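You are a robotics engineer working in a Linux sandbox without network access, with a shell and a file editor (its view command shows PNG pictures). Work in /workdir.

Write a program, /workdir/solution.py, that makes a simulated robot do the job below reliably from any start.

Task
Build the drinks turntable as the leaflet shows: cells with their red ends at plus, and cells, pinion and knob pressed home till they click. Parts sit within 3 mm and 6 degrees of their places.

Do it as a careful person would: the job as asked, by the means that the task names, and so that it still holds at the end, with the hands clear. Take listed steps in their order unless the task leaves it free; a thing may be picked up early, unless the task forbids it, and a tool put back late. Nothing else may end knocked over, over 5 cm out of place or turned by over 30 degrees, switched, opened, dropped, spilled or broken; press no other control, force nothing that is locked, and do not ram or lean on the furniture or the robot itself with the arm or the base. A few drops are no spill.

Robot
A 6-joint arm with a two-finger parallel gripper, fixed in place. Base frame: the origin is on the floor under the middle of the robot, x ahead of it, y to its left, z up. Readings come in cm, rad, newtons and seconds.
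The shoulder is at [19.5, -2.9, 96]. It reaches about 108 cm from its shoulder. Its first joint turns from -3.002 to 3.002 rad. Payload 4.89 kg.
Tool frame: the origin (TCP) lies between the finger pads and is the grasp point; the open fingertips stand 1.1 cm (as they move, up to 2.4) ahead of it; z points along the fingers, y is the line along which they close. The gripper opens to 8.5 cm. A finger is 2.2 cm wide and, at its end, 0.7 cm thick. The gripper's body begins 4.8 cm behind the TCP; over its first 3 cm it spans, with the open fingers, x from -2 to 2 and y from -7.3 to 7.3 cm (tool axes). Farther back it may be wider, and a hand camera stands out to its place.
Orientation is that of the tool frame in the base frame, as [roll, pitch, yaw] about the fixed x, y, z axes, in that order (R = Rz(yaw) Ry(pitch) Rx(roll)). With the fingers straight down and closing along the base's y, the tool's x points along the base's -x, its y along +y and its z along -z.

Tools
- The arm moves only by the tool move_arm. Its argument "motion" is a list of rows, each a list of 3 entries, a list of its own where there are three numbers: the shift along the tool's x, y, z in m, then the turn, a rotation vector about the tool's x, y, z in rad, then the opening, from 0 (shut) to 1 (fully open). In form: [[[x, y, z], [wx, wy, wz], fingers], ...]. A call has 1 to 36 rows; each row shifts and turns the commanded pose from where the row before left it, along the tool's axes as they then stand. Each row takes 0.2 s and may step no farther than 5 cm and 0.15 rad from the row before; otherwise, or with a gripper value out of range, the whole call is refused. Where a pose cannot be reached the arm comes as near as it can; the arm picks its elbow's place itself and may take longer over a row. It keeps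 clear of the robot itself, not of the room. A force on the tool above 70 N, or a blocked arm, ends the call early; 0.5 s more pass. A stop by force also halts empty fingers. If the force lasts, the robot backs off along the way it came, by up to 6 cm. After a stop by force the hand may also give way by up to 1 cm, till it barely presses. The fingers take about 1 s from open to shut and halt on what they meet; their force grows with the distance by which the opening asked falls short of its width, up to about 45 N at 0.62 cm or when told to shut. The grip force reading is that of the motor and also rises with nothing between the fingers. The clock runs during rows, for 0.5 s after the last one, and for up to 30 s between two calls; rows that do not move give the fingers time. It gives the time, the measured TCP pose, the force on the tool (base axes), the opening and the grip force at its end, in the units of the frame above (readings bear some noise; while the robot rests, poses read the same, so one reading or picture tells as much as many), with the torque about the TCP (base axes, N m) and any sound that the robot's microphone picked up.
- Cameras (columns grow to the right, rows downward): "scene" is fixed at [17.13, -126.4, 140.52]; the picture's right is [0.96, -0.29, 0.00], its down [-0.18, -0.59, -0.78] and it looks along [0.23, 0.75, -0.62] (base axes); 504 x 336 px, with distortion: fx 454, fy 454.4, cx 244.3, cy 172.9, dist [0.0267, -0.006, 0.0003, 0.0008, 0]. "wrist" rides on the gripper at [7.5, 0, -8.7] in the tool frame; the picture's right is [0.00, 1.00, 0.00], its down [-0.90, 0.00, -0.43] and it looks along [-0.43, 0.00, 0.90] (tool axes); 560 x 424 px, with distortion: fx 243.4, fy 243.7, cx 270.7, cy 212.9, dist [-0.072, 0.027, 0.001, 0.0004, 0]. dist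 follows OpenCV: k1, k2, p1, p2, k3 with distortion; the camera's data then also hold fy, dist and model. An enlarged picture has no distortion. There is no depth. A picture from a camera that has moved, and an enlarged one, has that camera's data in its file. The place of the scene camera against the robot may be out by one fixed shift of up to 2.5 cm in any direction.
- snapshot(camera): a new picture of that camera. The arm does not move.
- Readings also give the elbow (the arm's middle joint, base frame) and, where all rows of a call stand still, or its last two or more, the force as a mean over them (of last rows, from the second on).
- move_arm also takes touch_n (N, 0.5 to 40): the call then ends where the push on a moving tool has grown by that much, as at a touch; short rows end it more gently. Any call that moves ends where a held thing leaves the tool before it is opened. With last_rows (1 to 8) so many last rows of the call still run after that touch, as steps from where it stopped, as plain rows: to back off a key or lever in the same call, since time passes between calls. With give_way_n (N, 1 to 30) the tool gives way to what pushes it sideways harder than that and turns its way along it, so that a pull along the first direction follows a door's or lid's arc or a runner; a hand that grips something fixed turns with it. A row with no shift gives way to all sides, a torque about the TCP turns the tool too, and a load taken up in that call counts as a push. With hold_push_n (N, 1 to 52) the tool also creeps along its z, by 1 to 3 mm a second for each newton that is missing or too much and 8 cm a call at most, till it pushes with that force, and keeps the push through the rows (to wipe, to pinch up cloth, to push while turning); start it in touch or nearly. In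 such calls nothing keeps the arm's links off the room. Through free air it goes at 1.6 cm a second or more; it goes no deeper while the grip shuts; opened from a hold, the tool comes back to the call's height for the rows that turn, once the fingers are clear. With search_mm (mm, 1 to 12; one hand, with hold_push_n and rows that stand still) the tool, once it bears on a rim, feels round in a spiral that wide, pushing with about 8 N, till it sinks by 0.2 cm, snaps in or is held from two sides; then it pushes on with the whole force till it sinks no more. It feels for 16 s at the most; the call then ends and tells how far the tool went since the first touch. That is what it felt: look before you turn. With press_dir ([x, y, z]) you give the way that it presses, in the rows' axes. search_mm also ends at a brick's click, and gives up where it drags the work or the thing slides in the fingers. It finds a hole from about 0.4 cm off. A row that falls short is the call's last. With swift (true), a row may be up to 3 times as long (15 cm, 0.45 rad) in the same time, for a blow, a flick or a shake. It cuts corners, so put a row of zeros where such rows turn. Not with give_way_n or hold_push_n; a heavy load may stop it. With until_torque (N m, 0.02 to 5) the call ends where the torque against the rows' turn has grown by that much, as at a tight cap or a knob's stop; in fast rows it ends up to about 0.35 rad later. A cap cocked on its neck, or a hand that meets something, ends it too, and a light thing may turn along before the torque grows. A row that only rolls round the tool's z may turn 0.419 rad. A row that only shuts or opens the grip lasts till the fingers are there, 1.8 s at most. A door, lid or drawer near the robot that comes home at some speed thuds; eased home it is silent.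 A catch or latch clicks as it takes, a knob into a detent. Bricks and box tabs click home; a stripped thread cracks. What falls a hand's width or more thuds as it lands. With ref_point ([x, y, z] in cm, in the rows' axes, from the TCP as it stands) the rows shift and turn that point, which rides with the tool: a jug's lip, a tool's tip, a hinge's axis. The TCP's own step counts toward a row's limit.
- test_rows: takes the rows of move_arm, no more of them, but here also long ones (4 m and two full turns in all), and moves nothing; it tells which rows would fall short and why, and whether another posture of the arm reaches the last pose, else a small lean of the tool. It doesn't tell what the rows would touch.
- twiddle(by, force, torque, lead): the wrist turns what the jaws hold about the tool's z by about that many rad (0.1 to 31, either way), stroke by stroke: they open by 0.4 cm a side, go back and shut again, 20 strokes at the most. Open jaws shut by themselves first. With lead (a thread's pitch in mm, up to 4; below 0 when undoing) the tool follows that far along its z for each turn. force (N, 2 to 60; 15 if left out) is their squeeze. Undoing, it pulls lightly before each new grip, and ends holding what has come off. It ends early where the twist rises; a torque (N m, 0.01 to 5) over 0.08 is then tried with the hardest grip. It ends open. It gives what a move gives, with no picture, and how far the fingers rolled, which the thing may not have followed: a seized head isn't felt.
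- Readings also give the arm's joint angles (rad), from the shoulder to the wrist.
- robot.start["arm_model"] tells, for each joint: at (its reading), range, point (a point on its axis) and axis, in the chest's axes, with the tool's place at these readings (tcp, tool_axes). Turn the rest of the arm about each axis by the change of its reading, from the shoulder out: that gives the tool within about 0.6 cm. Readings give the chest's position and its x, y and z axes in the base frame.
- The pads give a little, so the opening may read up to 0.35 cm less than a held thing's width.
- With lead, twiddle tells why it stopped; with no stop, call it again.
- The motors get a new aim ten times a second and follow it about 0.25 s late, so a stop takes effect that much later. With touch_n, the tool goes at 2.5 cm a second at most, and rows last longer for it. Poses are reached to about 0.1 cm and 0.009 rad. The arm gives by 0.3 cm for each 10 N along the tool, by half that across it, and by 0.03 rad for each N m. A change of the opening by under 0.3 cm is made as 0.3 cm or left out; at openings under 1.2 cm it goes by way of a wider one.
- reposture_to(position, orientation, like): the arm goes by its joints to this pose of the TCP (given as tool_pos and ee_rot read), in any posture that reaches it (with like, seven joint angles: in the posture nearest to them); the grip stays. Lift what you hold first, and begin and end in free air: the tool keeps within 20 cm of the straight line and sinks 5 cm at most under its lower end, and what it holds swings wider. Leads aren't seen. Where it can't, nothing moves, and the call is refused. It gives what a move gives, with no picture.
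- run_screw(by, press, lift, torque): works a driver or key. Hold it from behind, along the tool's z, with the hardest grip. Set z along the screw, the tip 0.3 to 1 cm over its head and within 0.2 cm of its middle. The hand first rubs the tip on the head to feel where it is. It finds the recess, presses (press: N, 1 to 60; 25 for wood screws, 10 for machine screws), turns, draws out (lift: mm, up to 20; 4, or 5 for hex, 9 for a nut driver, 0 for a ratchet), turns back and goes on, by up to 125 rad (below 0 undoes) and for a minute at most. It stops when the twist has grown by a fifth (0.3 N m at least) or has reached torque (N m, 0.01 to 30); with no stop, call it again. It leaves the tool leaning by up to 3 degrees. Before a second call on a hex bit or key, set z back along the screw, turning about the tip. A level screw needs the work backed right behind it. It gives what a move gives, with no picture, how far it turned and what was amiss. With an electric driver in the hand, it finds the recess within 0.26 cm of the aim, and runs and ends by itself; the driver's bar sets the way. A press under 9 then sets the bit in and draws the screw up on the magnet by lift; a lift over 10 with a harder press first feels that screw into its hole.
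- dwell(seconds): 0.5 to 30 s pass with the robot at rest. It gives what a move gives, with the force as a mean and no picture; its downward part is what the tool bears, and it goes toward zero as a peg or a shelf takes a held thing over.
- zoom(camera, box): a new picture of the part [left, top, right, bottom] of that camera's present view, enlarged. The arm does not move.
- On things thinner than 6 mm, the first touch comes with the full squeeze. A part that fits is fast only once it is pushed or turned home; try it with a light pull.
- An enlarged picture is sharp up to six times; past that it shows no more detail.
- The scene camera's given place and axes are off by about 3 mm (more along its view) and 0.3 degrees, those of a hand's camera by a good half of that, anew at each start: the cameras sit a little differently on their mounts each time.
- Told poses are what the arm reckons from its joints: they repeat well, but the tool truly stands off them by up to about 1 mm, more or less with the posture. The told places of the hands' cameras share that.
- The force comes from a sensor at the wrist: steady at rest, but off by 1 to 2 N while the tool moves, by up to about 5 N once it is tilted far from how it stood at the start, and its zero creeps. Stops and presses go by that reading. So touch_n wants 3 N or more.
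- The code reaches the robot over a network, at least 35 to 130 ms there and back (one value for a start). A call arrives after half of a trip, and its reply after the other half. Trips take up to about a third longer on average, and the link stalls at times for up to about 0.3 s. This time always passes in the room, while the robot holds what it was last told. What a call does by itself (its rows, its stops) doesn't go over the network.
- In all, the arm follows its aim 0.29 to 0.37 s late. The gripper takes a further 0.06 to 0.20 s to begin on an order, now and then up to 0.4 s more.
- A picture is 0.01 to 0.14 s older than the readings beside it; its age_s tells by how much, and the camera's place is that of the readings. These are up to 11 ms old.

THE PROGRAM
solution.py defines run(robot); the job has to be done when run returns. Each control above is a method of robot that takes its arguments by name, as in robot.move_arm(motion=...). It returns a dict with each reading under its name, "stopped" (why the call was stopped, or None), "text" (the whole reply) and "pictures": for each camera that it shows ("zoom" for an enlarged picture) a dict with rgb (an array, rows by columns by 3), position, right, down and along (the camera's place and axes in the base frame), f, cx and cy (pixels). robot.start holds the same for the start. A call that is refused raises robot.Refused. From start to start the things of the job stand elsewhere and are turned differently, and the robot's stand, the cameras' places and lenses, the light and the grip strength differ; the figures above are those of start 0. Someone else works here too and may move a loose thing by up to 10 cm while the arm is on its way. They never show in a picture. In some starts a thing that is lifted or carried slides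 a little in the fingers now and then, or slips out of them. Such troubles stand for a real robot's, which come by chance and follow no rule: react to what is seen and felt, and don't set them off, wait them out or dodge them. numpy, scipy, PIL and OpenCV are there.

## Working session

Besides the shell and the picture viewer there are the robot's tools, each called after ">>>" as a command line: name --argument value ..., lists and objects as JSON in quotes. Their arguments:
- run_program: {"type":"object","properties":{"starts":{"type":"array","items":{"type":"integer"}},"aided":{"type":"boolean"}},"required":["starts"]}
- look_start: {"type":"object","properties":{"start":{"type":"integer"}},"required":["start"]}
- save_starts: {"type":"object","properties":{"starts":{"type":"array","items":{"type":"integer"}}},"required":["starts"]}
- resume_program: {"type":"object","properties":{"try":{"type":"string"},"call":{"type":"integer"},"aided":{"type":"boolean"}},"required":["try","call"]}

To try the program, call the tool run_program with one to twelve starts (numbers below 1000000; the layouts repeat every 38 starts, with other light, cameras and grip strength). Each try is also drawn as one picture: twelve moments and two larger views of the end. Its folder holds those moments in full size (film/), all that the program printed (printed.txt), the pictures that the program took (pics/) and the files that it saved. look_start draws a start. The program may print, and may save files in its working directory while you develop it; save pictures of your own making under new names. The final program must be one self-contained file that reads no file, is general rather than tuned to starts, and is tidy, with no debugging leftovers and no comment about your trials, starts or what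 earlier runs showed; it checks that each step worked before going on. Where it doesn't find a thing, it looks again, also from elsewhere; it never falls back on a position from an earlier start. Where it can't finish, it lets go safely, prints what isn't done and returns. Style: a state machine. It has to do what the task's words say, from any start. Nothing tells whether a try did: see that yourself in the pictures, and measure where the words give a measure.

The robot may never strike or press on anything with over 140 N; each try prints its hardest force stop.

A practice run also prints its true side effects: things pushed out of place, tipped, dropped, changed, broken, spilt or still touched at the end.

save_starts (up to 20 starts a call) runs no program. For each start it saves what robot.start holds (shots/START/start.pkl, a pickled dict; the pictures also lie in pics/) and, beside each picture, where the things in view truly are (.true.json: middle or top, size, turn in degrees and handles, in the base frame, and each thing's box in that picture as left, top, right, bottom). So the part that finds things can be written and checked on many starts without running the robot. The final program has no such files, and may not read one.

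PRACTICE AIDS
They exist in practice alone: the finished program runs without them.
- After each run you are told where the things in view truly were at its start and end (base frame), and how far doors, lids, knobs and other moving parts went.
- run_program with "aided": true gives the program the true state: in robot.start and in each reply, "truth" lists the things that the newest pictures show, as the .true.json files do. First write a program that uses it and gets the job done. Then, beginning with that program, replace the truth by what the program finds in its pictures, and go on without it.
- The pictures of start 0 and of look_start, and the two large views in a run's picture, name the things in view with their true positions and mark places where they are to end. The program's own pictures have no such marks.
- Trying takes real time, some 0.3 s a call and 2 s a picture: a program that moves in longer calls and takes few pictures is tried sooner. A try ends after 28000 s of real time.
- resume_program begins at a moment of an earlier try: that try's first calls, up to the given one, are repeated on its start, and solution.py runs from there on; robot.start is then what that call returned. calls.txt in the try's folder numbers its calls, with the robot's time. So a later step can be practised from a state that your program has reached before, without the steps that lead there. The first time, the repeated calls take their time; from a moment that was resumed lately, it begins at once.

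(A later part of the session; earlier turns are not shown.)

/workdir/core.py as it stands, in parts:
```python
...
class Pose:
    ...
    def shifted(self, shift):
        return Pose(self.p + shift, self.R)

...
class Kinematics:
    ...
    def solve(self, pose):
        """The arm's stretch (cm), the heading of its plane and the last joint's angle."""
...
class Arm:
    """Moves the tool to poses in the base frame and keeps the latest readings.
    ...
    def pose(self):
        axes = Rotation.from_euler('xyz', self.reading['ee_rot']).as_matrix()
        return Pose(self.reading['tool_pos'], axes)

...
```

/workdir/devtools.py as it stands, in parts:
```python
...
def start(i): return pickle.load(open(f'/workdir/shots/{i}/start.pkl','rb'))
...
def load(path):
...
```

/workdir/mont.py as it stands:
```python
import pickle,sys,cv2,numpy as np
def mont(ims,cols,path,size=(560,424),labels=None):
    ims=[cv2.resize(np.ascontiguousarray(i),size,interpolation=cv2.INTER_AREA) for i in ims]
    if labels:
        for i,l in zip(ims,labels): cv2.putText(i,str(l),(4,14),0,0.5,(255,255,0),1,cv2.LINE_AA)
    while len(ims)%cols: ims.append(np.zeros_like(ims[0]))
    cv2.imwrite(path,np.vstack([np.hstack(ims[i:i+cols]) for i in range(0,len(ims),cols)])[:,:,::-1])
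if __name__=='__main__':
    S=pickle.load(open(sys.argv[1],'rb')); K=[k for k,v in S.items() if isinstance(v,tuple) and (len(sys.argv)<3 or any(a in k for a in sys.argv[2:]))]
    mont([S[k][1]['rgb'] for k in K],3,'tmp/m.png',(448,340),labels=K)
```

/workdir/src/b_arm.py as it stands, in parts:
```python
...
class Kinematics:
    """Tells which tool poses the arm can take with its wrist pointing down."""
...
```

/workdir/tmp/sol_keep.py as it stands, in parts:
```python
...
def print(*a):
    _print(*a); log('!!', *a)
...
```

>>> run_program --starts '[60,62,29,30,31,32,35,36,37]'

```text
start 60: the program ran to its end; ended at 771 s after 566 calls; force stops 0; side effects: none; picture: runs/026_start60/film.png
truly, at the start (base frame, cm): turntable base middle [43.9, -64.5, 76.4], turned -90.0 degrees; large gear middle [29.6, -40.0, 75.2], turned 31.0 degrees; blue gear middle [26.6, -60.2, 75.0], turned -136.0 degrees; orange roller middle [37.2, -49.0, 75.5], turned 180.0 degrees; orange roller middle [42.6, -49.0, 75.5], turned 0.0 degrees; orange roller middle [48.4, -49.0, 75.5], turned 180.0 degrees; orange roller middle [54.0, -49.0, 75.5], turned 180.0 degrees; turntable platter middle [47.5, -88.8, 75.6], turned 166.0 degrees; brass pinion middle [23.0, -66.7, 75.0], turned -11.0 degrees; speed knob middle [25.7, -76.5, 75.0], turned -11.0 degrees; battery cell middle [40.0, -36.9, 74.7], turned 176.0 degrees; battery cell middle [59.3, -39.1, 74.7], turned 129.0 degrees; parts board middle [45.5, -45.0, 74.3], turned -90.0 degrees; carton right front ear middle [46.5, -23.6, 74.1], turned to 0.0 degrees (shut 90.0, open 0.0); carton inner wall middle [36.5, -27.9, 74.1], turned to 0.0 degrees (shut 90.0, open 0.0); carton wall top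 middle [36.5, -25.7, 74.1], turned to 0.0 degrees (shut 90.0, open 0.0)
truly, at the end (base frame, cm): turntable base middle [43.9, -64.5, 76.4], turned -90.0 degrees; turntable platter middle [46.5, -64.6, 79.4], turned -180.0 degrees; speed knob middle [34.5, -64.5, 77.8], turned 34.0 degrees; parts board middle [45.7, -45.0, 74.3], turned -90.0 degrees; leaflet middle [73.6, -73.6, 87.3], turned -79.0 degrees
truly, parts that move: carton right front ear turns from 90 (shut) to 0 (open) degrees: 0 at the start, 0 to 0 on the way, 0 at the end; carton inner wall turns from 90 (shut) to 0 (open) degrees: 0 at the start, 0 to 0 on the way, 0 at the end; carton wall top turns from 90 (shut) to 0 (open) degrees: 0 at the start, 0 to 0 on the way, 0 at the end; carton front wall turns from 90 (shut) to 0 (open) degrees: -0 at the start, -0 to -0 on the way, -0 at the end; carton left front ear turns from 90 (shut) to 0 (open) degrees: 0 at the start, 0 to 0 on the way, 0 at the end
large gear: it no longer lies where it was seen
The turntable is built.

start 62: the program ran to its end; ended at 804 s after 459 calls; force stops 0; side effects: none; picture: runs/026_start62/film.png
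truly, at the start (base frame, cm): turntable base middle [46.5, -60.2, 76.4], turned -88.0 degrees; large gear middle [26.5, -40.7, 75.2], turned 7.0 degrees; blue gear middle [30.7, -56.7, 75.0], turned -3.0 degrees; orange roller middle [35.7, -45.2, 75.5], turned 178.0 degrees; orange roller middle [41.2, -45.4, 75.5], turned -2.0 degrees; orange roller middle [46.9, -45.6, 75.5], turned 178.0 degrees; orange roller middle [52.5, -45.7, 75.5], turned 178.0 degrees; turntable platter middle [43.7, -85.2, 75.6], turned 13.0 degrees; brass pinion middle [26.1, -46.7, 75.0], turned -110.0 degrees; speed knob middle [23.7, -70.8, 75.0], turned 104.0 degrees; battery cell middle [51.1, -32.3, 74.7], turned 180.0 degrees; battery cell middle [65.5, -37.2, 74.7], turned 9.0 degrees; parts board middle [44.2, -41.5, 74.3], turned -92.0 degrees; carton inner wall middle [36.5, -22.9, 74.1], turned to 0.0 degrees (shut 90.0, open 0.0); carton left front ear middle [26.5, -18.6, 74.1], turned to 0.0 degrees (shut 90.0, open 0.0); carton wall top middle [36.5, -20.7, 74.1], turned to 0.0 degrees (shut 90.0, open 0.0)
truly, at the end (base frame, cm): turntable base middle [46.5, -60.2, 76.4], turned -88.0 degrees; large gear middle [26.5, -40.7, 75.2], turned 7.0 degrees; blue gear middle [30.7, -56.7, 75.0], turned -3.0 degrees; orange roller middle [35.7, -45.2, 75.5], turned 178.0 degrees; orange roller middle [41.2, -45.4, 75.5], turned -2.0 degrees; orange roller middle [46.9, -45.6, 75.5], turned 178.0 degrees; orange roller middle [52.5, -45.7, 75.5], turned 178.0 degrees; turntable platter middle [43.7, -85.2, 75.6], turned 13.0 degrees; brass pinion middle [26.1, -46.7, 75.0], turned -110.0 degrees; speed knob middle [23.7, -70.8, 75.0], turned 104.0 degrees; battery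 cell middle [53.8, -60.0, 78.0], turned -89.0 degrees; battery cell middle [65.5, -37.2, 74.7], turned 9.0 degrees; leaflet middle [71.9, -62.5, 87.3], turned -90.0 degrees; parts board middle [44.2, -41.5, 74.3], turned -92.0 degrees; leaflet middle [71.9, -5.5, 87.3], turned -90.0 degrees; carton right front ear middle [46.5, -18.6, 74.1], turned to 0.0 degrees (shut 90.0, open 0.0)
truly, parts that move: carton inner wall turns from 90 (shut) to 0 (open) degrees: 0 at the start, 0 to 0 on the way, 0 at the end; carton left front ear turns from 90 (shut) to 0 (open) degrees: 0 at the start, 0 to 0 on the way, 0 at the end; carton wall top turns from 90 (shut) to 0 (open) degrees: 0 at the start, 0 to 0 on the way, 0 at the end; carton right front ear turns from 90 (shut) to 0 (open) degrees: 0 at the start, 0 to 0 on the way, 0 at the end; carton front wall turns from 90 (shut) to 0 (open) degrees: -0 at the start, -0 to -0 on the way, -0 at the end
cell: there is no room or reach to take it
cell: it is not where it was looked for
cell: there is no room or reach to take it
cell: it is not where it was looked for
cell: there is no room or reach to take it
cell: it is not where it was looked for
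cell: there is no room or reach to take it
cell: it is not where it was looked for
cell: there is no room or reach to take it
cell: it is not where it was looked for
cell: there is no room or reach to take it
cell: it is not where it was looked for
cell: there is no room or reach to take it
cell: it is not where it was looked for
cell: there is no room or reach to take it
cell: it is not where it was looked for
cell: there is no room or reach to take it
cell: it is not where it was looked for
cell: there is no room or reach to take it
cell: it is not where it was looked for
cell: there is no room or reach to take it
cell: it is not where it was looked for
cell: there is no room or reach to take it
cell: it is not where it was looked for
cell: there is no room or reach to take it
Not fitted: cell, pinion, blue gear, large gear, roller, roller, roller, roller, platter, knob

start 29: the program ran to its end; ended at 822 s after 608 calls; force stops 0; side effects: none; picture: runs/026_start29/film.png
truly, at the start (base frame, cm): turntable base middle [55.8, -53.7, 76.4], turned -86.0 degrees; large gear middle [35.0, -32.6, 75.2], turned 13.0 degrees; blue gear middle [40.2, -65.3, 75.0], turned -95.0 degrees; orange roller middle [45.9, -38.9, 75.5], turned -177.0 degrees; orange roller middle [51.4, -38.6, 75.5], turned 3.0 degrees; orange roller middle [57.1, -38.3, 75.5], turned -177.0 degrees; orange roller middle [62.7, -38.0, 75.5], turned -177.0 degrees; turntable platter middle [49.8, -79.7, 75.6], turned 78.0 degrees; brass pinion middle [39.0, -60.5, 75.0], turned 23.0 degrees; speed knob middle [33.0, -75.1, 75.0], turned -97.0 degrees; battery cell middle [39.3, -44.8, 74.7], turned -68.0 degrees; battery cell middle [55.1, -32.3, 75.2], turned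 -11.0 degrees; parts board middle [54.0, -34.5, 74.3], turned -87.0 degrees; carton inner wall middle [46.5, -17.9, 74.1], turned to 0.0 degrees (shut 90.0, open 0.0); carton left front ear middle [36.5, -13.6, 74.1], turned to 0.0 degrees (shut 90.0, open 0.0); carton wall top middle [46.5, -15.7, 74.1], turned to 0.0 degrees (shut 90.0, open 0.0)
truly, at the end (base frame, cm): turntable base middle [55.8, -53.7, 76.4], turned -86.0 degrees; turntable platter middle [58.5, -53.5, 79.4], turned 75.0 degrees; speed knob middle [46.4, -54.3, 77.8], turned -51.0 degrees; leaflet middle [79.5, -60.4, 87.3], turned -90.0 degrees; parts board middle [54.1, -34.5, 74.3], turned -87.0 degrees
truly, parts that move: carton inner wall turns from 90 (shut) to 0 (open) degrees: 0 at the start, 0 to 0 on the way, 0 at the end; carton left front ear turns from 90 (shut) to 0 (open) degrees: 0 at the start, 0 to 0 on the way, 0 at the end; carton wall top turns from 90 (shut) to 0 (open) degrees: 0 at the start, 0 to 0 on the way, 0 at the end; carton right front ear turns from 90 (shut) to 0 (open) degrees: 0 at the start, 0 to 0 on the way, 0 at the end; carton front wall turns from 90 (shut) to 0 (open) degrees: -0 at the start, -0 to -0 on the way, -0 at the end
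pinion: stopped in row 5: the held thing left the tool; the commanded pose is now the measured one
pinion: it has to be laid down anew
The turntable is built.

start 30: the program ran to its end; ended at 733 s after 565 calls; force stops 0; side effects: none; picture: runs/026_start30/film.png
truly, at the start (base frame, cm): turntable base middle [49.6, -59.3, 76.4], turned -94.0 degrees; large gear middle [32.8, -36.3, 75.2], turned -95.0 degrees; blue gear middle [27.3, -66.8, 75.0], turned -62.0 degrees; orange roller middle [40.5, -44.2, 75.5], turned 179.0 degrees; orange roller middle [46.0, -44.3, 75.5], turned -1.0 degrees; orange roller middle [51.7, -44.3, 75.5], turned 179.0 degrees; orange roller middle [57.3, -44.4, 75.5], turned 179.0 degrees; turntable platter middle [41.7, -84.8, 75.6], turned 128.0 degrees; brass pinion middle [31.6, -49.6, 75.0], turned 155.0 degrees; speed knob middle [32.3, -64.2, 75.0], turned 91.0 degrees; battery cell middle [39.9, -37.8, 75.2], turned -114.0 degrees; battery cell middle [59.7, -33.6, 75.2], turned 94.0 degrees; parts board middle [48.9, -40.3, 74.3], turned -91.0 degrees; carton inner wall middle [41.5, -22.9, 74.1], turned to 0.0 degrees (shut 90.0, open 0.0); carton wall top middle [41.5, -20.7, 74.1], turned to 0.0 degrees (shut 90.0, open 0.0); carton front wall middle [41.5, -18.5, 74.1], turned to -0.0 degrees (shut 90.0, open 0.0)
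truly, at the end (base frame, cm): turntable base middle [49.6, -59.3, 76.4], turned -94.0 degrees; turntable platter middle [52.1, -59.4, 79.4], turned 130.0 degrees; speed knob middle [40.2, -58.7, 77.8], turned 153.0 degrees; parts board middle [48.9, -40.3, 74.3], turned -91.0 degrees; leaflet middle [77.1, -73.1, 87.3], turned -81.0 degrees
truly, parts that move: carton inner wall turns from 90 (shut) to 0 (open) degrees: 0 at the start, 0 to 0 on the way, 0 at the end; carton wall top turns from 90 (shut) to 0 (open) degrees: 0 at the start, 0 to 0 on the way, 0 at the end; carton front wall turns from 90 (shut) to 0 (open) degrees: -0 at the start, -0 to -0 on the way, -0 at the end; carton right front ear turns from 90 (shut) to 0 (open) degrees: 0 at the start, 0 to 0 on the way, 0 at the end; carton left front ear turns from 90 (shut) to 0 (open) degrees: 0 at the start, 0 to 0 on the way, 0 at the end
The turntable is built.

start 31: the program ran to its end; ended at 751 s after 544 calls; force stops 0; side effects: none; picture: runs/026_start31/film.png
truly, at the start (base frame, cm): turntable base middle [57.1, -59.0, 76.4], turned -85.0 degrees; large gear middle [36.2, -34.7, 75.2], turned -105.0 degrees; blue gear middle [40.5, -53.8, 75.0], turned -151.0 degrees; orange roller middle [47.0, -44.2, 75.5], turned -176.0 degrees; orange roller middle [52.5, -43.8, 75.5], turned 4.0 degrees; orange roller middle [58.2, -43.3, 75.5], turned -176.0 degrees; orange roller middle [63.8, -42.9, 75.5], turned -176.0 degrees; turntable platter middle [59.1, -86.1, 75.6], turned -177.0 degrees; brass pinion middle [37.6, -65.1, 75.0], turned -59.0 degrees; speed knob middle [35.9, -75.7, 75.0], turned -83.0 degrees; battery cell middle [46.6, -36.5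, 75.2], turned 46.0 degrees; battery cell middle [54.7, -32.0, 75.1], turned 94.0 degrees; carton inner wall middle [46.5, -22.9, 74.1], turned to 0.0 degrees (shut 90.0, open 0.0); carton wall top middle [46.5, -20.7, 74.1], turned to 0.0 degrees (shut 90.0, open 0.0); parts board middle [55.0, -39.6, 74.3], turned -86.0 degrees; carton front wall middle [46.5, -18.5, 74.1], turned to -0.0 degrees (shut 90.0, open 0.0)
truly, at the end (base frame, cm): turntable base middle [57.1, -59.0, 76.4], turned -85.0 degrees; turntable platter middle [59.7, -58.8, 79.4], turned -150.0 degrees; speed knob middle [47.8, -59.8, 77.8], turned -37.0 degrees; leaflet middle [82.1, -63.4, 87.3], turned -90.0 degrees; parts board middle [55.1, -39.6, 74.3], turned -86.0 degrees
truly, parts that move: carton inner wall turns from 90 (shut) to 0 (open) degrees: 0 at the start, 0 to 0 on the way, 0 at the end; carton wall top turns from 90 (shut) to 0 (open) degrees: 0 at the start, 0 to 0 on the way, 0 at the end; carton front wall turns from 90 (shut) to 0 (open) degrees: -0 at the start, -0 to -0 on the way, -0 at the end; carton right front ear turns from 90 (shut) to 0 (open) degrees: 0 at the start, 0 to 0 on the way, 0 at the end; carton left front ear turns from 90 (shut) to 0 (open) degrees: 0 at the start, 0 to 0 on the way, 0 at the end
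The turntable is built.

start 32: the program ran to its end; ended at 833 s after 604 calls; force stops 0; side effects: none; picture: runs/026_start32/film.png
truly, at the start (base frame, cm): turntable base middle [41.8, -54.5, 76.4], turned -90.0 degrees; large gear middle [31.3, -38.7, 75.2], turned 37.0 degrees; blue gear middle [28.3, -69.3, 75.0], turned -85.0 degrees; orange roller middle [41.6, -40.2, 75.5], turned 179.0 degrees; orange roller middle [47.0, -40.3, 75.5], turned -1.0 degrees; orange roller middle [52.8, -40.4, 75.5], turned 179.0 degrees; orange roller middle [58.4, -40.4, 75.5], turned 179.0 degrees; turntable platter middle [46.0, -77.7, 75.6], turned 76.0 degrees; brass pinion middle [26.3, -45.9, 75.0], turned 91.0 degrees; speed knob middle [23.8, -62.2, 75.0], turned -123.0 degrees; battery cell middle [40.6, -30.4, 75.2], turned 100.0 degrees; battery cell middle [57.6, -25.9, 74.7], turned 178.0 degrees; carton right front ear middle [46.5, -13.6, 74.1], turned to 0.0 degrees (shut 90.0, open 0.0); yellow tin middle [54.5, -6.5, 75.3], turned -90.0 degrees; carton wall top middle [36.5, -15.7, 74.1], turned to 0.0 degrees (shut 90.0, open 0.0); carton inner wall middle [36.5, -17.9, 74.1], turned to 0.0 degrees (shut 90.0, open 0.0)
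truly, at the end (base frame, cm): turntable base middle [41.8, -54.5, 76.4], turned -90.0 degrees; turntable platter middle [44.5, -54.5, 79.4], turned 78.0 degrees; speed knob middle [32.4, -54.5, 77.8], turned -62.0 degrees; parts board middle [50.0, -36.3, 74.3], turned -91.0 degrees; leaflet middle [74.4, -66.2, 87.3], turned -85.0 degrees
truly, parts that move: carton right front ear turns from 90 (shut) to 0 (open) degrees: 0 at the start, 0 to 0 on the way, 0 at the end; carton wall top turns from 90 (shut) to 0 (open) degrees: 0 at the start, 0 to 0 on the way, 0 at the end; carton inner wall turns from 90 (shut) to 0 (open) degrees: 0 at the start, 0 to 0 on the way, 0 at the end; carton front wall turns from 90 (shut) to 0 (open) degrees: -0 at the start, -0 to -0 on the way, -0 at the end; carton left front ear turns from 90 (shut) to 0 (open) degrees: 0 at the start, 0 to 0 on the way, 0 at the end; carton left side turns from 90 (shut) to 0 (open) degrees: 0 at the start, 0 to 0 on the way, 0 at the end
cell: it no longer lies where it was seen
cell: it has to be laid down anew
cell: it has to be laid down anew
The turntable is built.

start 35: the program ran to its end; ended at 383 s after 297 calls; force stops 0; side effects: none; picture: runs/026_start35/film.png
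truly, at the start (base frame, cm): turntable base middle [52.0, 56.7, 76.4], turned -6.0 degrees; large gear middle [24.9, 40.0, 75.2], turned 179.0 degrees; blue gear middle [35.8, 41.7, 75.0], turned -84.0 degrees; orange roller middle [33.8, 50.1, 75.5], turned -93.0 degrees; orange roller middle [34.1, 55.5, 75.5], turned 87.0 degrees; orange roller middle [34.4, 61.2, 75.5], turned -93.0 degrees; orange roller middle [34.7, 66.8, 75.5], turned -93.0 degrees; turntable platter middle [75.2, 63.4, 75.6], turned 90.0 degrees; brass pinion middle [44.5, 40.7, 75.0], turned -142.0 degrees; speed knob middle [65.3, 46.7, 75.0], turned 166.0 degrees; battery cell middle [30.2, 43.1, 74.7], turned 54.0 degrees; battery cell middle [28.5, 67.8, 75.2], turned 87.0 degrees; carton middle [-0.8, 51.5, 74.1], turned 90.0 degrees; carton left side middle [-0.8, 41.4, 74.1], turned to 0.0 degrees (shut 90.0, open 0.0); carton front wall middle [8.5, 51.5, 74.1], turned to -0.0 degrees (shut 90.0, open 0.0); carton back wall middle [-10.1, 51.5, 74.1], turned to -0.0 degrees (shut 90.0, open 0.0)
truly, at the end (base frame, cm): turntable base middle [52.0, 56.7, 76.4], turned -6.0 degrees; large gear middle [24.9, 40.0, 75.2], turned 179.0 degrees; blue gear middle [55.7, 58.9, 77.8], turned -88.0 degrees; orange roller middle [33.8, 50.1, 75.5], turned -93.0 degrees; orange roller middle [34.1, 55.5, 75.5], turned 87.0 degrees; orange roller middle [34.4, 61.2, 75.5], turned -93.0 degrees; orange roller middle [34.7, 66.8, 75.5], turned -93.0 degrees; turntable platter middle [75.2, 63.4, 75.6], turned 90.0 degrees; brass pinion middle [58.2, 58.7, 77.8], turned -163.0 degrees; speed knob middle [65.3, 46.7, 75.0], turned 166.0 degrees; battery cell middle [52.8, 64.0, 77.9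], turned -6.0 degrees; battery cell middle [51.8, 54.7, 77.9], turned -6.0 degrees; carton left front ear middle [8.6, 41.5, 74.1], turned to 0.0 degrees (shut 90.0, open 0.0); carton inner wall middle [13.0, 51.5, 74.1], turned to 0.0 degrees (shut 90.0, open 0.0); carton wall top middle [10.8, 51.5, 74.1], turned to 0.0 degrees (shut 90.0, open 0.0); carton front wall middle [8.5, 51.5, 74.1], turned to -0.0 degrees (shut 90.0, open 0.0)
truly, parts that move: carton left side turns from 90 (shut) to 0 (open) degrees: 0 at the start, 0 to 0 on the way, 0 at the end; carton front wall turns from 90 (shut) to 0 (open) degrees: -0 at the start, -0 to -0 on the way, -0 at the end; carton back wall turns from 90 (shut) to 0 (open) degrees: -0 at the start, -0 to -0 on the way, -0 at the end; carton inner wall turns from 90 (shut) to 0 (open) degrees: 0 at the start, 0 to 0 on the way, 0 at the end; carton wall top turns from 90 (shut) to 0 (open) degrees: 0 at the start, 0 to 0 on the way, 0 at the end; carton left front ear turns from 90 (shut) to 0 (open) degrees: 0 at the start, 0 to 0 on the way, 0 at the end; carton right front ear turns from 90 (shut) to 0 (open) degrees: 0 at the start, 0 to 0 on the way, 0 at the end
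large gear: the arm fell short of its aim
large gear: the arm fell short of its aim
large gear: the arm fell short of its aim
large gear: the arm fell short of its aim
large gear: the arm fell short of its aim
large gear: the arm fell short of its aim
large gear: the arm fell short of its aim
large gear: the arm fell short of its aim
large gear: the arm fell short of its aim
large gear: the arm fell short of its aim
large gear: the arm fell short of its aim
large gear: the arm fell short of its aim
large gear: the arm fell short of its aim
large gear: the arm fell short of its aim
large gear: the arm fell short of its aim
large gear: the arm fell short of its aim
large gear: the arm fell short of its aim
large gear: the arm fell short of its aim
large gear: the arm fell short of its aim
large gear: the arm fell short of its aim
large gear: the arm fell short of its aim
large gear: the arm fell short of its aim
large gear: the arm fell short of its aim
large gear: the arm fell short of its aim
large gear: the arm fell short of its aim
large gear: the arm fell short of its aim
large gear: the arm fell short of its aim
large gear: the arm fell short of its aim
Not fitted: large gear, roller, roller, roller, roller, platter, knob

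start 36: the program ran to its end; ended at 742 s after 580 calls; force stops 0; side effects: none; picture: runs/026_start36/film.png
truly, at the start (base frame, cm): turntable base middle [45.8, -69.5, 76.4], turned -90.0 degrees; large gear middle [27.1, -48.7, 75.2], turned 121.0 degrees; blue gear middle [30.0, -73.3, 75.0], turned 57.0 degrees; orange roller middle [36.2, -52.6, 75.5], turned 173.0 degrees; orange roller middle [41.6, -53.2, 75.5], turned -7.0 degrees; orange roller middle [47.3, -53.9, 75.5], turned 173.0 degrees; orange roller middle [52.8, -54.6, 75.5], turned 173.0 degrees; turntable platter middle [39.2, -92.5, 75.6], turned 171.0 degrees; brass pinion middle [28.4, -61.3, 75.0], turned 83.0 degrees; speed knob middle [25.1, -70.0, 75.0], turned 83.0 degrees; battery cell middle [45.1, -47.5, 75.2], turned 159.0 degrees; battery cell middle [58.4, -48.3, 75.0], turned -162.0 degrees; carton right front ear middle [46.5, -28.6, 74.1], turned to 0.0 degrees (shut 90.0, open 0.0); yellow tin middle [54.5, -21.5, 75.3], turned -90.0 degrees; carton right side middle [46.6, -19.2, 74.1], turned to 0.0 degrees (shut 90.0, open 0.0); carton front wall middle [36.5, -28.5, 74.1], turned to -0.0 degrees (shut 90.0, open 0.0)
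truly, at the end (base frame, cm): turntable base middle [45.8, -69.5, 76.4], turned -89.0 degrees; turntable platter middle [48.4, -69.4, 79.4], turned 167.0 degrees; speed knob middle [36.4, -69.6, 77.8], turned 143.0 degrees; parts board middle [45.0, -49.6, 74.3], turned -97.0 degrees; leaflet middle [73.4, -79.0, 87.3], turned -80.0 degrees
truly, parts that move: carton right front ear turns from 90 (shut) to 0 (open) degrees: 0 at the start, 0 to 0 on the way, 0 at the end; carton right side turns from 90 (shut) to 0 (open) degrees: 0 at the start, 0 to 0 on the way, 0 at the end; carton front wall turns from 90 (shut) to 0 (open) degrees: -0 at the start, -0 to -0 on the way, -0 at the end; carton inner wall turns from 90 (shut) to 0 (open) degrees: 0 at the start, 0 to 0 on the way, 0 at the end; carton wall top turns from 90 (shut) to 0 (open) degrees: 0 at the start, 0 to 0 on the way, 0 at the end; carton left front ear turns from 90 (shut) to 0 (open) degrees: 0 at the start, 0 to 0 on the way, 0 at the end
cell: it no longer lies where it was seen
The turntable is built.

start 37: the program ran to its end; ended at 1502 s after 1051 calls; force stops 0; side effects: none; picture: runs/026_start37/film.png
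truly, at the start (base frame, cm): turntable base middle [46.7, -67.3, 76.4], turned 163.0 degrees; large gear middle [27.9, -55.5, 75.2], turned -102.0 degrees; blue gear middle [31.3, -78.2, 75.0], turned 30.0 degrees; orange roller middle [36.1, -47.5, 75.5], turned 178.0 degrees; orange roller middle [41.5, -47.7, 75.5], turned -2.0 degrees; orange roller middle [47.3, -47.9, 75.5], turned 178.0 degrees; orange roller middle [52.9, -48.2, 75.5], turned 178.0 degrees; turntable platter middle [45.1, -92.7, 75.6], turned -98.0 degrees; brass pinion middle [30.6, -68.6, 75.0], turned 47.0 degrees; speed knob middle [25.7, -69.4, 75.0], turned 136.0 degrees; battery cell middle [39.4, -37.8, 75.2], turned -2.0 degrees; battery cell middle [46.0, -38.3, 75.2], turned 15.0 degrees; carton inner wall middle [36.5, -27.9, 74.1], turned to 0.0 degrees (shut 90.0, open 0.0); carton wall top middle [36.5, -25.7, 74.1], turned to 0.0 degrees (shut 90.0, open 0.0); carton front wall middle [36.5, -23.5, 74.1], turned to -0.0 degrees (shut 90.0, open 0.0); carton right front ear middle [46.5, -23.6, 74.1], turned to 0.0 degrees (shut 90.0, open 0.0)
truly, at the end (base frame, cm): turntable base middle [49.3, -60.1, 76.4], turned -176.0 degrees; large gear middle [49.5, -62.7, 78.0], turned -26.0 degrees; blue gear middle [46.0, -63.0, 77.8], turned 71.0 degrees; orange roller middle [54.5, -67.2, 78.4], turned -131.0 degrees; orange roller middle [53.8, -57.7, 78.4], turned 139.0 degrees; turntable platter middle [43.8, -71.4, 78.3], turned -105.0 degrees; brass pinion middle [43.5, -63.1, 77.8], turned 97.0 degrees; speed knob middle [25.7, -69.4, 75.0], turned 136.0 degrees; battery cell middle [49.7, -67.4, 77.9], turned -177.0 degrees; battery cell middle [49.1, -58.0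, 77.9], turned -176.0 degrees; leaflet middle [73.2, -61.7, 87.3], turned -82.0 degrees; parts board middle [44.5, -42.3, 74.3], turned -86.0 degrees
truly, parts that move: carton inner wall turns from 90 (shut) to 0 (open) degrees: 0 at the start, 0 to 0 on the way, 0 at the end; carton wall top turns from 90 (shut) to 0 (open) degrees: 0 at the start, 0 to 0 on the way, 0 at the end; carton front wall turns from 90 (shut) to 0 (open) degrees: -0 at the start, -0 to -0 on the way, -0 at the end; carton right front ear turns from 90 (shut) to 0 (open) degrees: 0 at the start, 0 to 0 on the way, 0 at the end; carton left front ear turns from 90 (shut) to 0 (open) degrees: 0 at the start, 0 to 0 on the way, 0 at the end
platter: stopped in row 2: the held thing left the tool; the commanded pose is now the measured one
platter: it is not in its seat
platter: it is not where it was looked for
platter: it is not where it was looked for
platter: it is not where it was looked for
platter: it is not where it was looked for
platter: it is not where it was looked for
platter: it is not where it was looked for
platter: it is not where it was looked for
platter: it is not where it was looked for
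platter: it is not where it was looked for
platter: it is not where it was looked for
platter: it is not where it was looked for
platter: it is not where it was looked for
platter: it is not where it was looked for
platter: it is not where it was looked for
platter: it is not where it was looked for
platter: it is not where it was looked for
platter: it is not where it was looked for
platter: it is not where it was looked for
platter: it is not where it was looked for
platter: it is not where it was looked for
platter: it is not where it was looked for
platter: it is not where it was looked for
platter: it is not where it was looked for
Not fitted: platter, knob
```

```bash
cd /workdir && grep -n -m1 -B12 -A10 'fell short' runs/026_start35/log.txt | cut -c1-200; tail -45 runs/026_start35/calls.txt | head -20; echo; grep -n -m1 -B22 -A25 'left the tool' runs/026_start37/log.txt | cut -c1-220
```

```text
99- 262.7 state INSERT
100- 262.7 in hand [0.016 0.038 3.421] [-0.002  0.002 -1.   ] was [1.100e-02 2.000e-03 3.437e+00] 0.88 168
101- 269.1 entry [0.05 0.02 1.62] [ 0.  0. -1.]
102- 271.3    gap 1.31 [-0.4  2.3  2.7] 3
103- 280.1    gap 0.00 [-0.7  0.6  4.6] 3
104- 281.2    gap 0.00 [-2.4  0.4  8.9] 3
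105- 282.3 inserted 0.0 False
106- 285.1 state CHECK
107- 288.2 marks 1.0 114 [0.04 0.03 0.  ]
108- 290.6 slanted [ 0.01 -0.02  0.  ] 0.9
109- 290.6 seated blue gear [ 3.52 -0.01 -0.01] miss 0.02 tilt 0.2 0.99 513
110- 290.6 state FIND_PART
111: 298.5 !! large gear: the arm fell short of its aim
112- 298.5 state RECOVER
113- 301.9 !! large gear: the arm fell short of its aim
114- 301.9 state RECOVER
115- 304.9 !! large gear: the arm fell short of its aim
116- 304.9 state RECOVER
117- 308.1 !! large gear: the arm fell short of its aim
118- 308.1 state RECOVER
119- 311.1 !! large gear: the arm fell short of its aim
120- 311.1 state RECOVER
121- 314.2 !! large gear: the arm fell short of its aim
253 337.1 s move_arm
254 338.1 s move_arm
255 339.1 s move_arm
256 340.2 s move_arm
257 341.3 s move_arm
258 342.2 s move_arm
259 343.3 s move_arm
260 344.4 s move_arm
261 345.2 s move_arm
262 346.4 s move_arm
263 347.4 s move_arm
264 348.3 s move_arm
265 349.4 s move_arm
266 350.5 s move_arm
267 351.4 s move_arm
268 352.5 s move_arm
269 353.6 s move_arm
270 354.5 s move_arm
271 355.6 s move_arm
272 356.8 s move_arm

206- 567.0 identify platter [ 45.1 -92.7  75.8] 0.64 1 [ 45.12 -92.65  74.11] 0.86 509
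207- 567.0 state INSPECT
208- 570.1 marks 1.0 101 [ 0.02  0.02 -0.04]
209- 573.3 slanted [ 0.   -0.01  0.  ] 0.9
210- 573.3 seated cell [-0.    4.69  1.17] miss 0.12 tilt 0.9 0.95 350
211- 573.3 seated cell [-0.02 -4.7   1.11] miss 0.06 tilt 0.1 0.96 339
212- 573.3 seated pinion [6.01 0.01 0.02] miss 0.02 tilt 0.1 0.98 437
213- 573.3 seated blue gear [ 3.53 -0.   -0.03] miss 0.04 tilt 0.2 0.99 525
214- 573.3 seated large gear [-0.04  0.02 -0.01] miss 0.05 tilt 0.2 0.93 755
215- 573.3 seated roller [4.78 4.84 1.59] miss 0.04 tilt 0.7 0.88 224
216- 573.3 seated roller [-4.8   4.76  1.59] miss 0.05 tilt 0.2 0.91 222
217- 573.3 seated roller [-4.83 -4.77  1.6 ] miss 0.05 tilt 0.3 0.85 232
218- 573.3 seated roller [ 4.72 -4.78  1.6 ] miss 0.10 tilt 0.2 0.9 229
219- 573.3 state GRASP
220- 573.3 grasp 0.49 (array([ 39.4, -85.8,  78.6]), array([ 0.02, -0.02, -1.  ]), 1.34)
221- 582.6 hover [ 45.12 -92.72  74.12] 0.76 [ 45.12 -92.65  74.12] [0. 0. 1.] 0.75
222- 590.6 down True [-0.04 -0.04 -0.13]
223- 592.0 grip 0.23 32.2
224- 595.0 state CARRY
225- 595.0 in hand [0.365 8.694 4.748] [ 0.     0.038 -0.999] was [0.018 8.796 4.593] 0.77 260
226- 600.4 state INSERT
227- 600.4 in hand [-1.156  8.834  4.959] [ 0.252 -0.002 -0.968] was [0.365 8.694 4.748] 0.82 272
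228: 611.5 !! platter: stopped in row 2: the held thing left the tool; the commanded pose is now the measured one
229- 611.5 state RECOVER
230- 616.6 state CHECK
231- 623.3 seated platter [0.03 0.   0.95] miss 0.12 tilt 4.3 0.19 428
232- 623.3 !! platter: it is not in its seat
233- 623.3 state FIND_PART
234- 627.0 identify platter [ 46.4 -69.2  78.5] 0.55 0 [ 45.28 -70.31  76.93] 0.21 395
235- 634.6 round [ 46.4 -69.2  74.1] [([63.2, -63.0], -83), ([61.9, -10.6], -90)] [('platter', 0.55), ('knob', 0.84)]
236- 640.0 identify platter [ 43.9 -71.1  78.5] 0.53 1 [ 44.11 -70.94  76.81] 0.38 450
237- 642.8 !! odd platter (array([ 44.18, -70.4 ,  77.85]), array([ 0.04, -0.17,  0.98])) 0.32 991
238- 642.8 !! platter: it is not where it was looked for
239- 642.8 state SURVEY
240- 667.8 survey 1 80 [('platter', 0.46), ('knob', 0.82)]
241- 667.8 state FIND_PART
242- 676.0 identify platter [ 44.1 -73.4  78.5] 0.26 0 [ 43.66 -72.03  76.82] 0.19 430
243- 678.3 identify platter [ 43.8 -71.2  78.5] 0.53 1 [ 44.24 -70.97  76.63] 0.38 469
244- 681.2 !! odd platter (array([ 43.96, -70.45,  77.58]), array([-0.19, -0.15,  0.97])) 0.34 913
245- 681.2 !! platter: it is not where it was looked for
246- 681.2 state SURVEY
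247- 707.9 survey 1 80 [('platter', 0.46), ('knob', 0.91)]
248- 707.9 state FIND_PART
249- 716.2 identify platter [ 43.3 -73.2  78.5] 0.25 0 [ 43.42 -71.7   76.81] 0.23 401
250- 718.5 identify platter [ 43.8 -71.2  78.5] 0.51 1 [ 44.32 -70.54  77.14] 0.37 405
251- 721.4 !! odd platter (array([ 44.43, -70.05,  78.08]), array([-0.17, -0.06,  0.98])) 0.3 922
252- 721.4 !! platter: it is not where it was looked for
253- 721.4 state SURVEY
```

View /workdir/runs/026_start37/film.png

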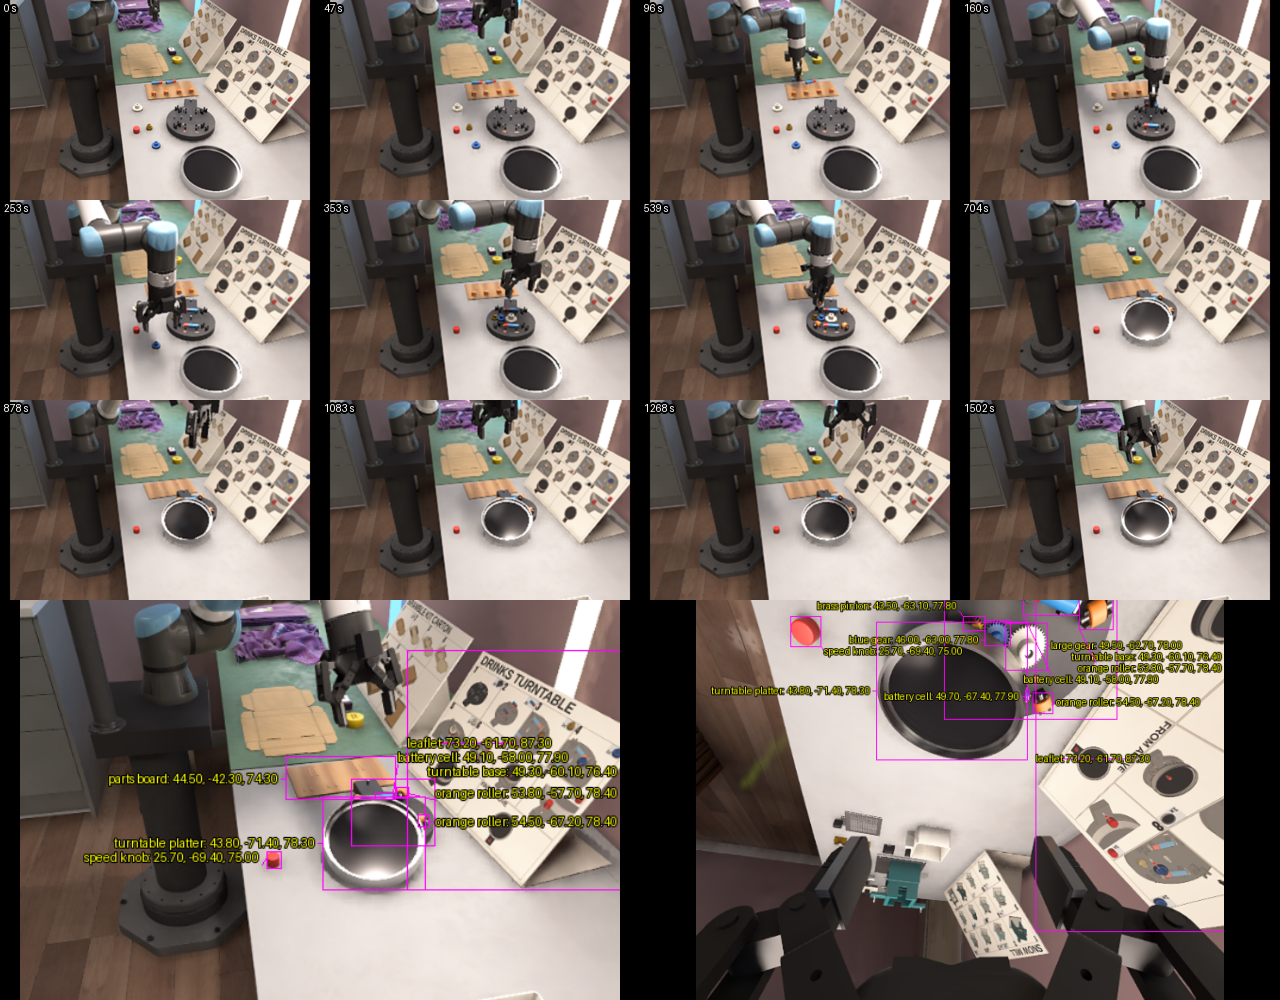

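View /workdir/runs/026_start35/film.png

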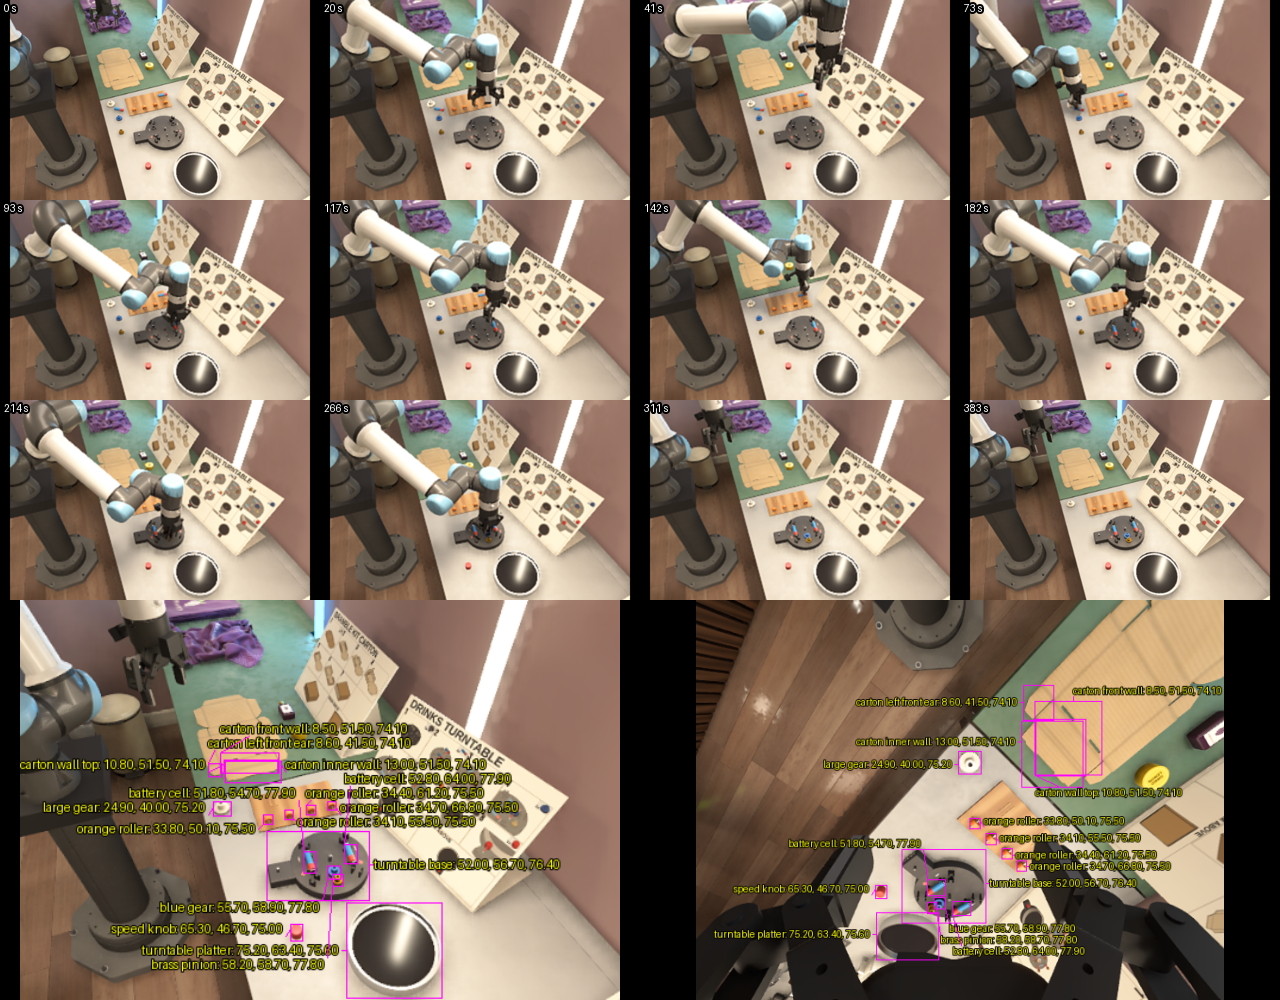

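```bash
cd /workdir && awk '$2>286 && $2<303' runs/026_start35/calls.txt; python3 - <<'P'
from devtools import *
s=start(35); k=Kinematics(s); print(k.origin,k.span,k.side,k.wrist,k.hand); print(s['arm_model']['range']); print(s['text'][:900])
P
grep -n -m1 -B6 -A3 'fell short' runs/024_start26/log.txt | cut -c1-200
```

```text
206 288.2 s move_arm
207 288.3 s zoom
208 288.5 s zoom
209 290.6 s move_arm
210 290.7 s zoom
211 290.9 s zoom
212 295.3 s move_arm
213 295.4 s snapshot
214 297.3 s move_arm
215 297.4 s snapshot
216 298.5 s move_arm
217 299.6 s move_arm
218 300.7 s move_arm
219 301.9 s move_arm
220 302.9 s move_arm
[ 6.010e+00 -2.000e-02  9.601e+01] 81.70326529593207 13.401716 10.005593999999999 24.204654
[[-2.96706, 2.96706], [-1.65806, 1.95477], [0.0, 0.0], [0.03491, 2.86234], [-1.15192, 4.76475], [-2.96706, 2.96706], [-3.05433, 3.05433]]
time_s: 0.0
tool_pos: [-0.31, 48.18, 104.93]
ee_rot: [3.142, 0.0, 3.14]
contact_force: [0.0, 0.0, 0.0]
wrist_torque: [0.0, 0.0, 0.0]
opening: 8.53
grip_force: 0.1
joint angles: [1.422, -0.031, 0.0, 1.843, 1.812, 1.571, 1.422]
elbow: [5.07, -1.19, 138.51]
chest position: [0.01, -0.02, 96.01]
chest axes: [[1.0, -0.0004, 0.0], [0.0004, 1.0, 0.0], [0.0, 0.0, 1.0]]
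1-   0.0 state FIND_BASE
2-   7.0 marks 0.46 116 [ 0.45  0.21 -0.15]
3-  19.1 marks 0.21 116 [ 0.14 -0.46 -0.  ]
4-  27.5 marks 0.5 116 [ 0.32  0.23 -0.16]
5-  53.2 marks 0.47 116 [ 0.17  0.13 -0.14]
6:  62.0 !! cell: the arm fell short of its aim
7-  62.0 state RECOVER
8-  65.8 state FIND_BASE
9-  74.2 marks 0.46 116 [ 0.52 -0.17 -0.13]
```

```bash
cd /workdir && cat core.py > solution.py && cat >> solution.py <<'P'

def log(*a): pass
def keep(*a): pass
def run(robot):
    import pickle
    print(robot.start['text'])
    print(list(robot.start))
    arm = Arm.__new__(Arm); arm.robot=robot; arm.reading=robot.start
    k = Kinematics(pickle.load(open('/workdir/shots/35/start.pkl','rb'))) if 'arm_model' not in robot.start else Kinematics(robot.start)
    print(k.solve(arm.pose))
    for d in ([0,0,3],[0,0,-3],[3,0,0],[-3,0,0],[0,3,0],[0,-3,0]):
        s = arm.pose.R.T @ np.array(d)/100
        print(d, k.solve(arm.pose.shifted(d))[0], robot.test_rows(motion=[[s.tolist(),[0,0,0],1.0]])['text'][:500])
P
```

```text
(no output)
```

>>> resume_program --try "026_start35" --call 216

```text
start 35: the program ran to its end; ended at 299 s after 6 calls; force stops 0; side effects: none; picture: runs/027_start35/film.png
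truly, at the start (base frame, cm): turntable base middle [52.0, 56.7, 76.4], turned -6.0 degrees; large gear middle [24.9, 40.0, 75.2], turned 179.0 degrees; blue gear middle [35.8, 41.7, 75.0], turned -84.0 degrees; orange roller middle [33.8, 50.1, 75.5], turned -93.0 degrees; orange roller middle [34.1, 55.5, 75.5], turned 87.0 degrees; orange roller middle [34.4, 61.2, 75.5], turned -93.0 degrees; orange roller middle [34.7, 66.8, 75.5], turned -93.0 degrees; turntable platter middle [75.2, 63.4, 75.6], turned 90.0 degrees; brass pinion middle [44.5, 40.7, 75.0], turned -142.0 degrees; speed knob middle [65.3, 46.7, 75.0], turned 166.0 degrees; battery cell middle [30.2, 43.1, 74.7], turned 54.0 degrees; battery cell middle [28.5, 67.8, 75.2], turned 87.0 degrees; carton middle [-0.8, 51.5, 74.1], turned 90.0 degrees; carton left side middle [-0.8, 41.4, 74.1], turned to 0.0 degrees (shut 90.0, open 0.0); carton front wall middle [8.5, 51.5, 74.1], turned to -0.0 degrees (shut 90.0, open 0.0); carton back wall middle [-10.1, 51.5, 74.1], turned to -0.0 degrees (shut 90.0, open 0.0)
truly, at the end (base frame, cm): turntable base middle [52.0, 56.7, 76.4], turned -6.0 degrees; large gear middle [24.9, 40.0, 75.2], turned 179.0 degrees; blue gear middle [55.7, 58.9, 77.8], turned -88.0 degrees; orange roller middle [33.8, 50.1, 75.5], turned -93.0 degrees; orange roller middle [34.1, 55.5, 75.5], turned 87.0 degrees; orange roller middle [34.4, 61.2, 75.5], turned -93.0 degrees; orange roller middle [34.7, 66.8, 75.5], turned -93.0 degrees; turntable platter middle [75.2, 63.4, 75.6], turned 90.0 degrees; brass pinion middle [58.2, 58.7, 77.8], turned -163.0 degrees; speed knob middle [65.3, 46.7, 75.0], turned 166.0 degrees; battery cell middle [52.8, 64.0, 77.9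], turned -6.0 degrees; battery cell middle [51.8, 54.7, 77.9], turned -6.0 degrees; carton left front ear middle [8.6, 41.5, 74.1], turned to 0.0 degrees (shut 90.0, open 0.0); carton inner wall middle [13.0, 51.5, 74.1], turned to 0.0 degrees (shut 90.0, open 0.0); carton wall top middle [10.8, 51.5, 74.1], turned to 0.0 degrees (shut 90.0, open 0.0); carton front wall middle [8.5, 51.5, 74.1], turned to -0.0 degrees (shut 90.0, open 0.0)
truly, parts that move: carton left side turns from 90 (shut) to 0 (open) degrees: 0 at the start, 0 to 0 on the way, 0 at the end; carton front wall turns from 90 (shut) to 0 (open) degrees: -0 at the start, -0 to -0 on the way, -0 at the end; carton back wall turns from 90 (shut) to 0 (open) degrees: -0 at the start, -0 to -0 on the way, -0 at the end; carton inner wall turns from 90 (shut) to 0 (open) degrees: 0 at the start, 0 to 0 on the way, 0 at the end; carton wall top turns from 90 (shut) to 0 (open) degrees: 0 at the start, 0 to 0 on the way, 0 at the end; carton left front ear turns from 90 (shut) to 0 (open) degrees: 0 at the start, 0 to 0 on the way, 0 at the end; carton right front ear turns from 90 (shut) to 0 (open) degrees: 0 at the start, 0 to 0 on the way, 0 at the end
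time_s: 298.5
tool_pos: [23.61, 34.09, 108.96]
ee_rot: [3.142, 0.0, -2.403]
contact_force: [-0.5, 0.4, -0.4]
wrist_torque: [-0.05, -0.08, -0.01]
opening: 8.53
grip_force: 0.1
joint angles: [0.737, -0.312, 0.0, 1.967, 1.655, 1.571, -0.002]
elbow: [-4.1, -8.29, 136.4]
out of reach, approached as far as the arm can: row 2 (row 2: the arm would meet the robot's body; short by 1.1 cm and 0.017 rad)
joints allow a turn about the tool's z of: [2.967, -2.967]
chest position: [0.01, -0.02, 96.01]
chest axes: [[1.0, 0.0, 0.0], [0.0, 1.0, 0.0], [0.0, 0.0, 1.0]]
['stopped', 'text', 'time_s', 'tool_pos', 'ee_rot', 'contact_force', 'wrist_torque', 'opening', 'grip_force', 'joint angles', 'elbow', 'out of reach, approached as far as the arm can', "joints allow a turn about the tool's z of", 'chest position', 'chest axes', 'pictures', 'arm_model']
(np.float64(45.32844786410814), np.float64(0.7380502158042799), np.float64(-0.000542437830517298))
[0, 0, 3] 47.81836555608352 would fall short: row 1 (row 1: the arm would meet the robot's body; short by 2.1 cm and 0.0 rad; no clear posture reaches the last pose from here; it does with the tool turned by [-0.192, -0.175, 0.0] rad about the base axes)
[0, 0, -3] 42.903849327107075 every row is in reach
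[3, 0, 0] 46.23875193758329 every row is in reach
[-3, 0, 0] 44.55901192548324 would fall short: row 1 (row 1: the arm would meet the robot's body; short by 3.0 cm and 0.0 rad; no clear posture reaches the last pose from here; it does with the tool turned by [-0.192, -0.175, 0.0] rad about the base axes)
[0, 3, 0] 47.023575120807365 every row is in reach
[0, -3, 0] 43.767698354979416 would fall short: row 1 (row 1: the arm would meet the robot's body; short by 3.0 cm and 0.0 rad; no clear posture reaches the last pose from here; it does with the tool turned by [-0.262, 0.017, 0.0] rad about the base axes)
```

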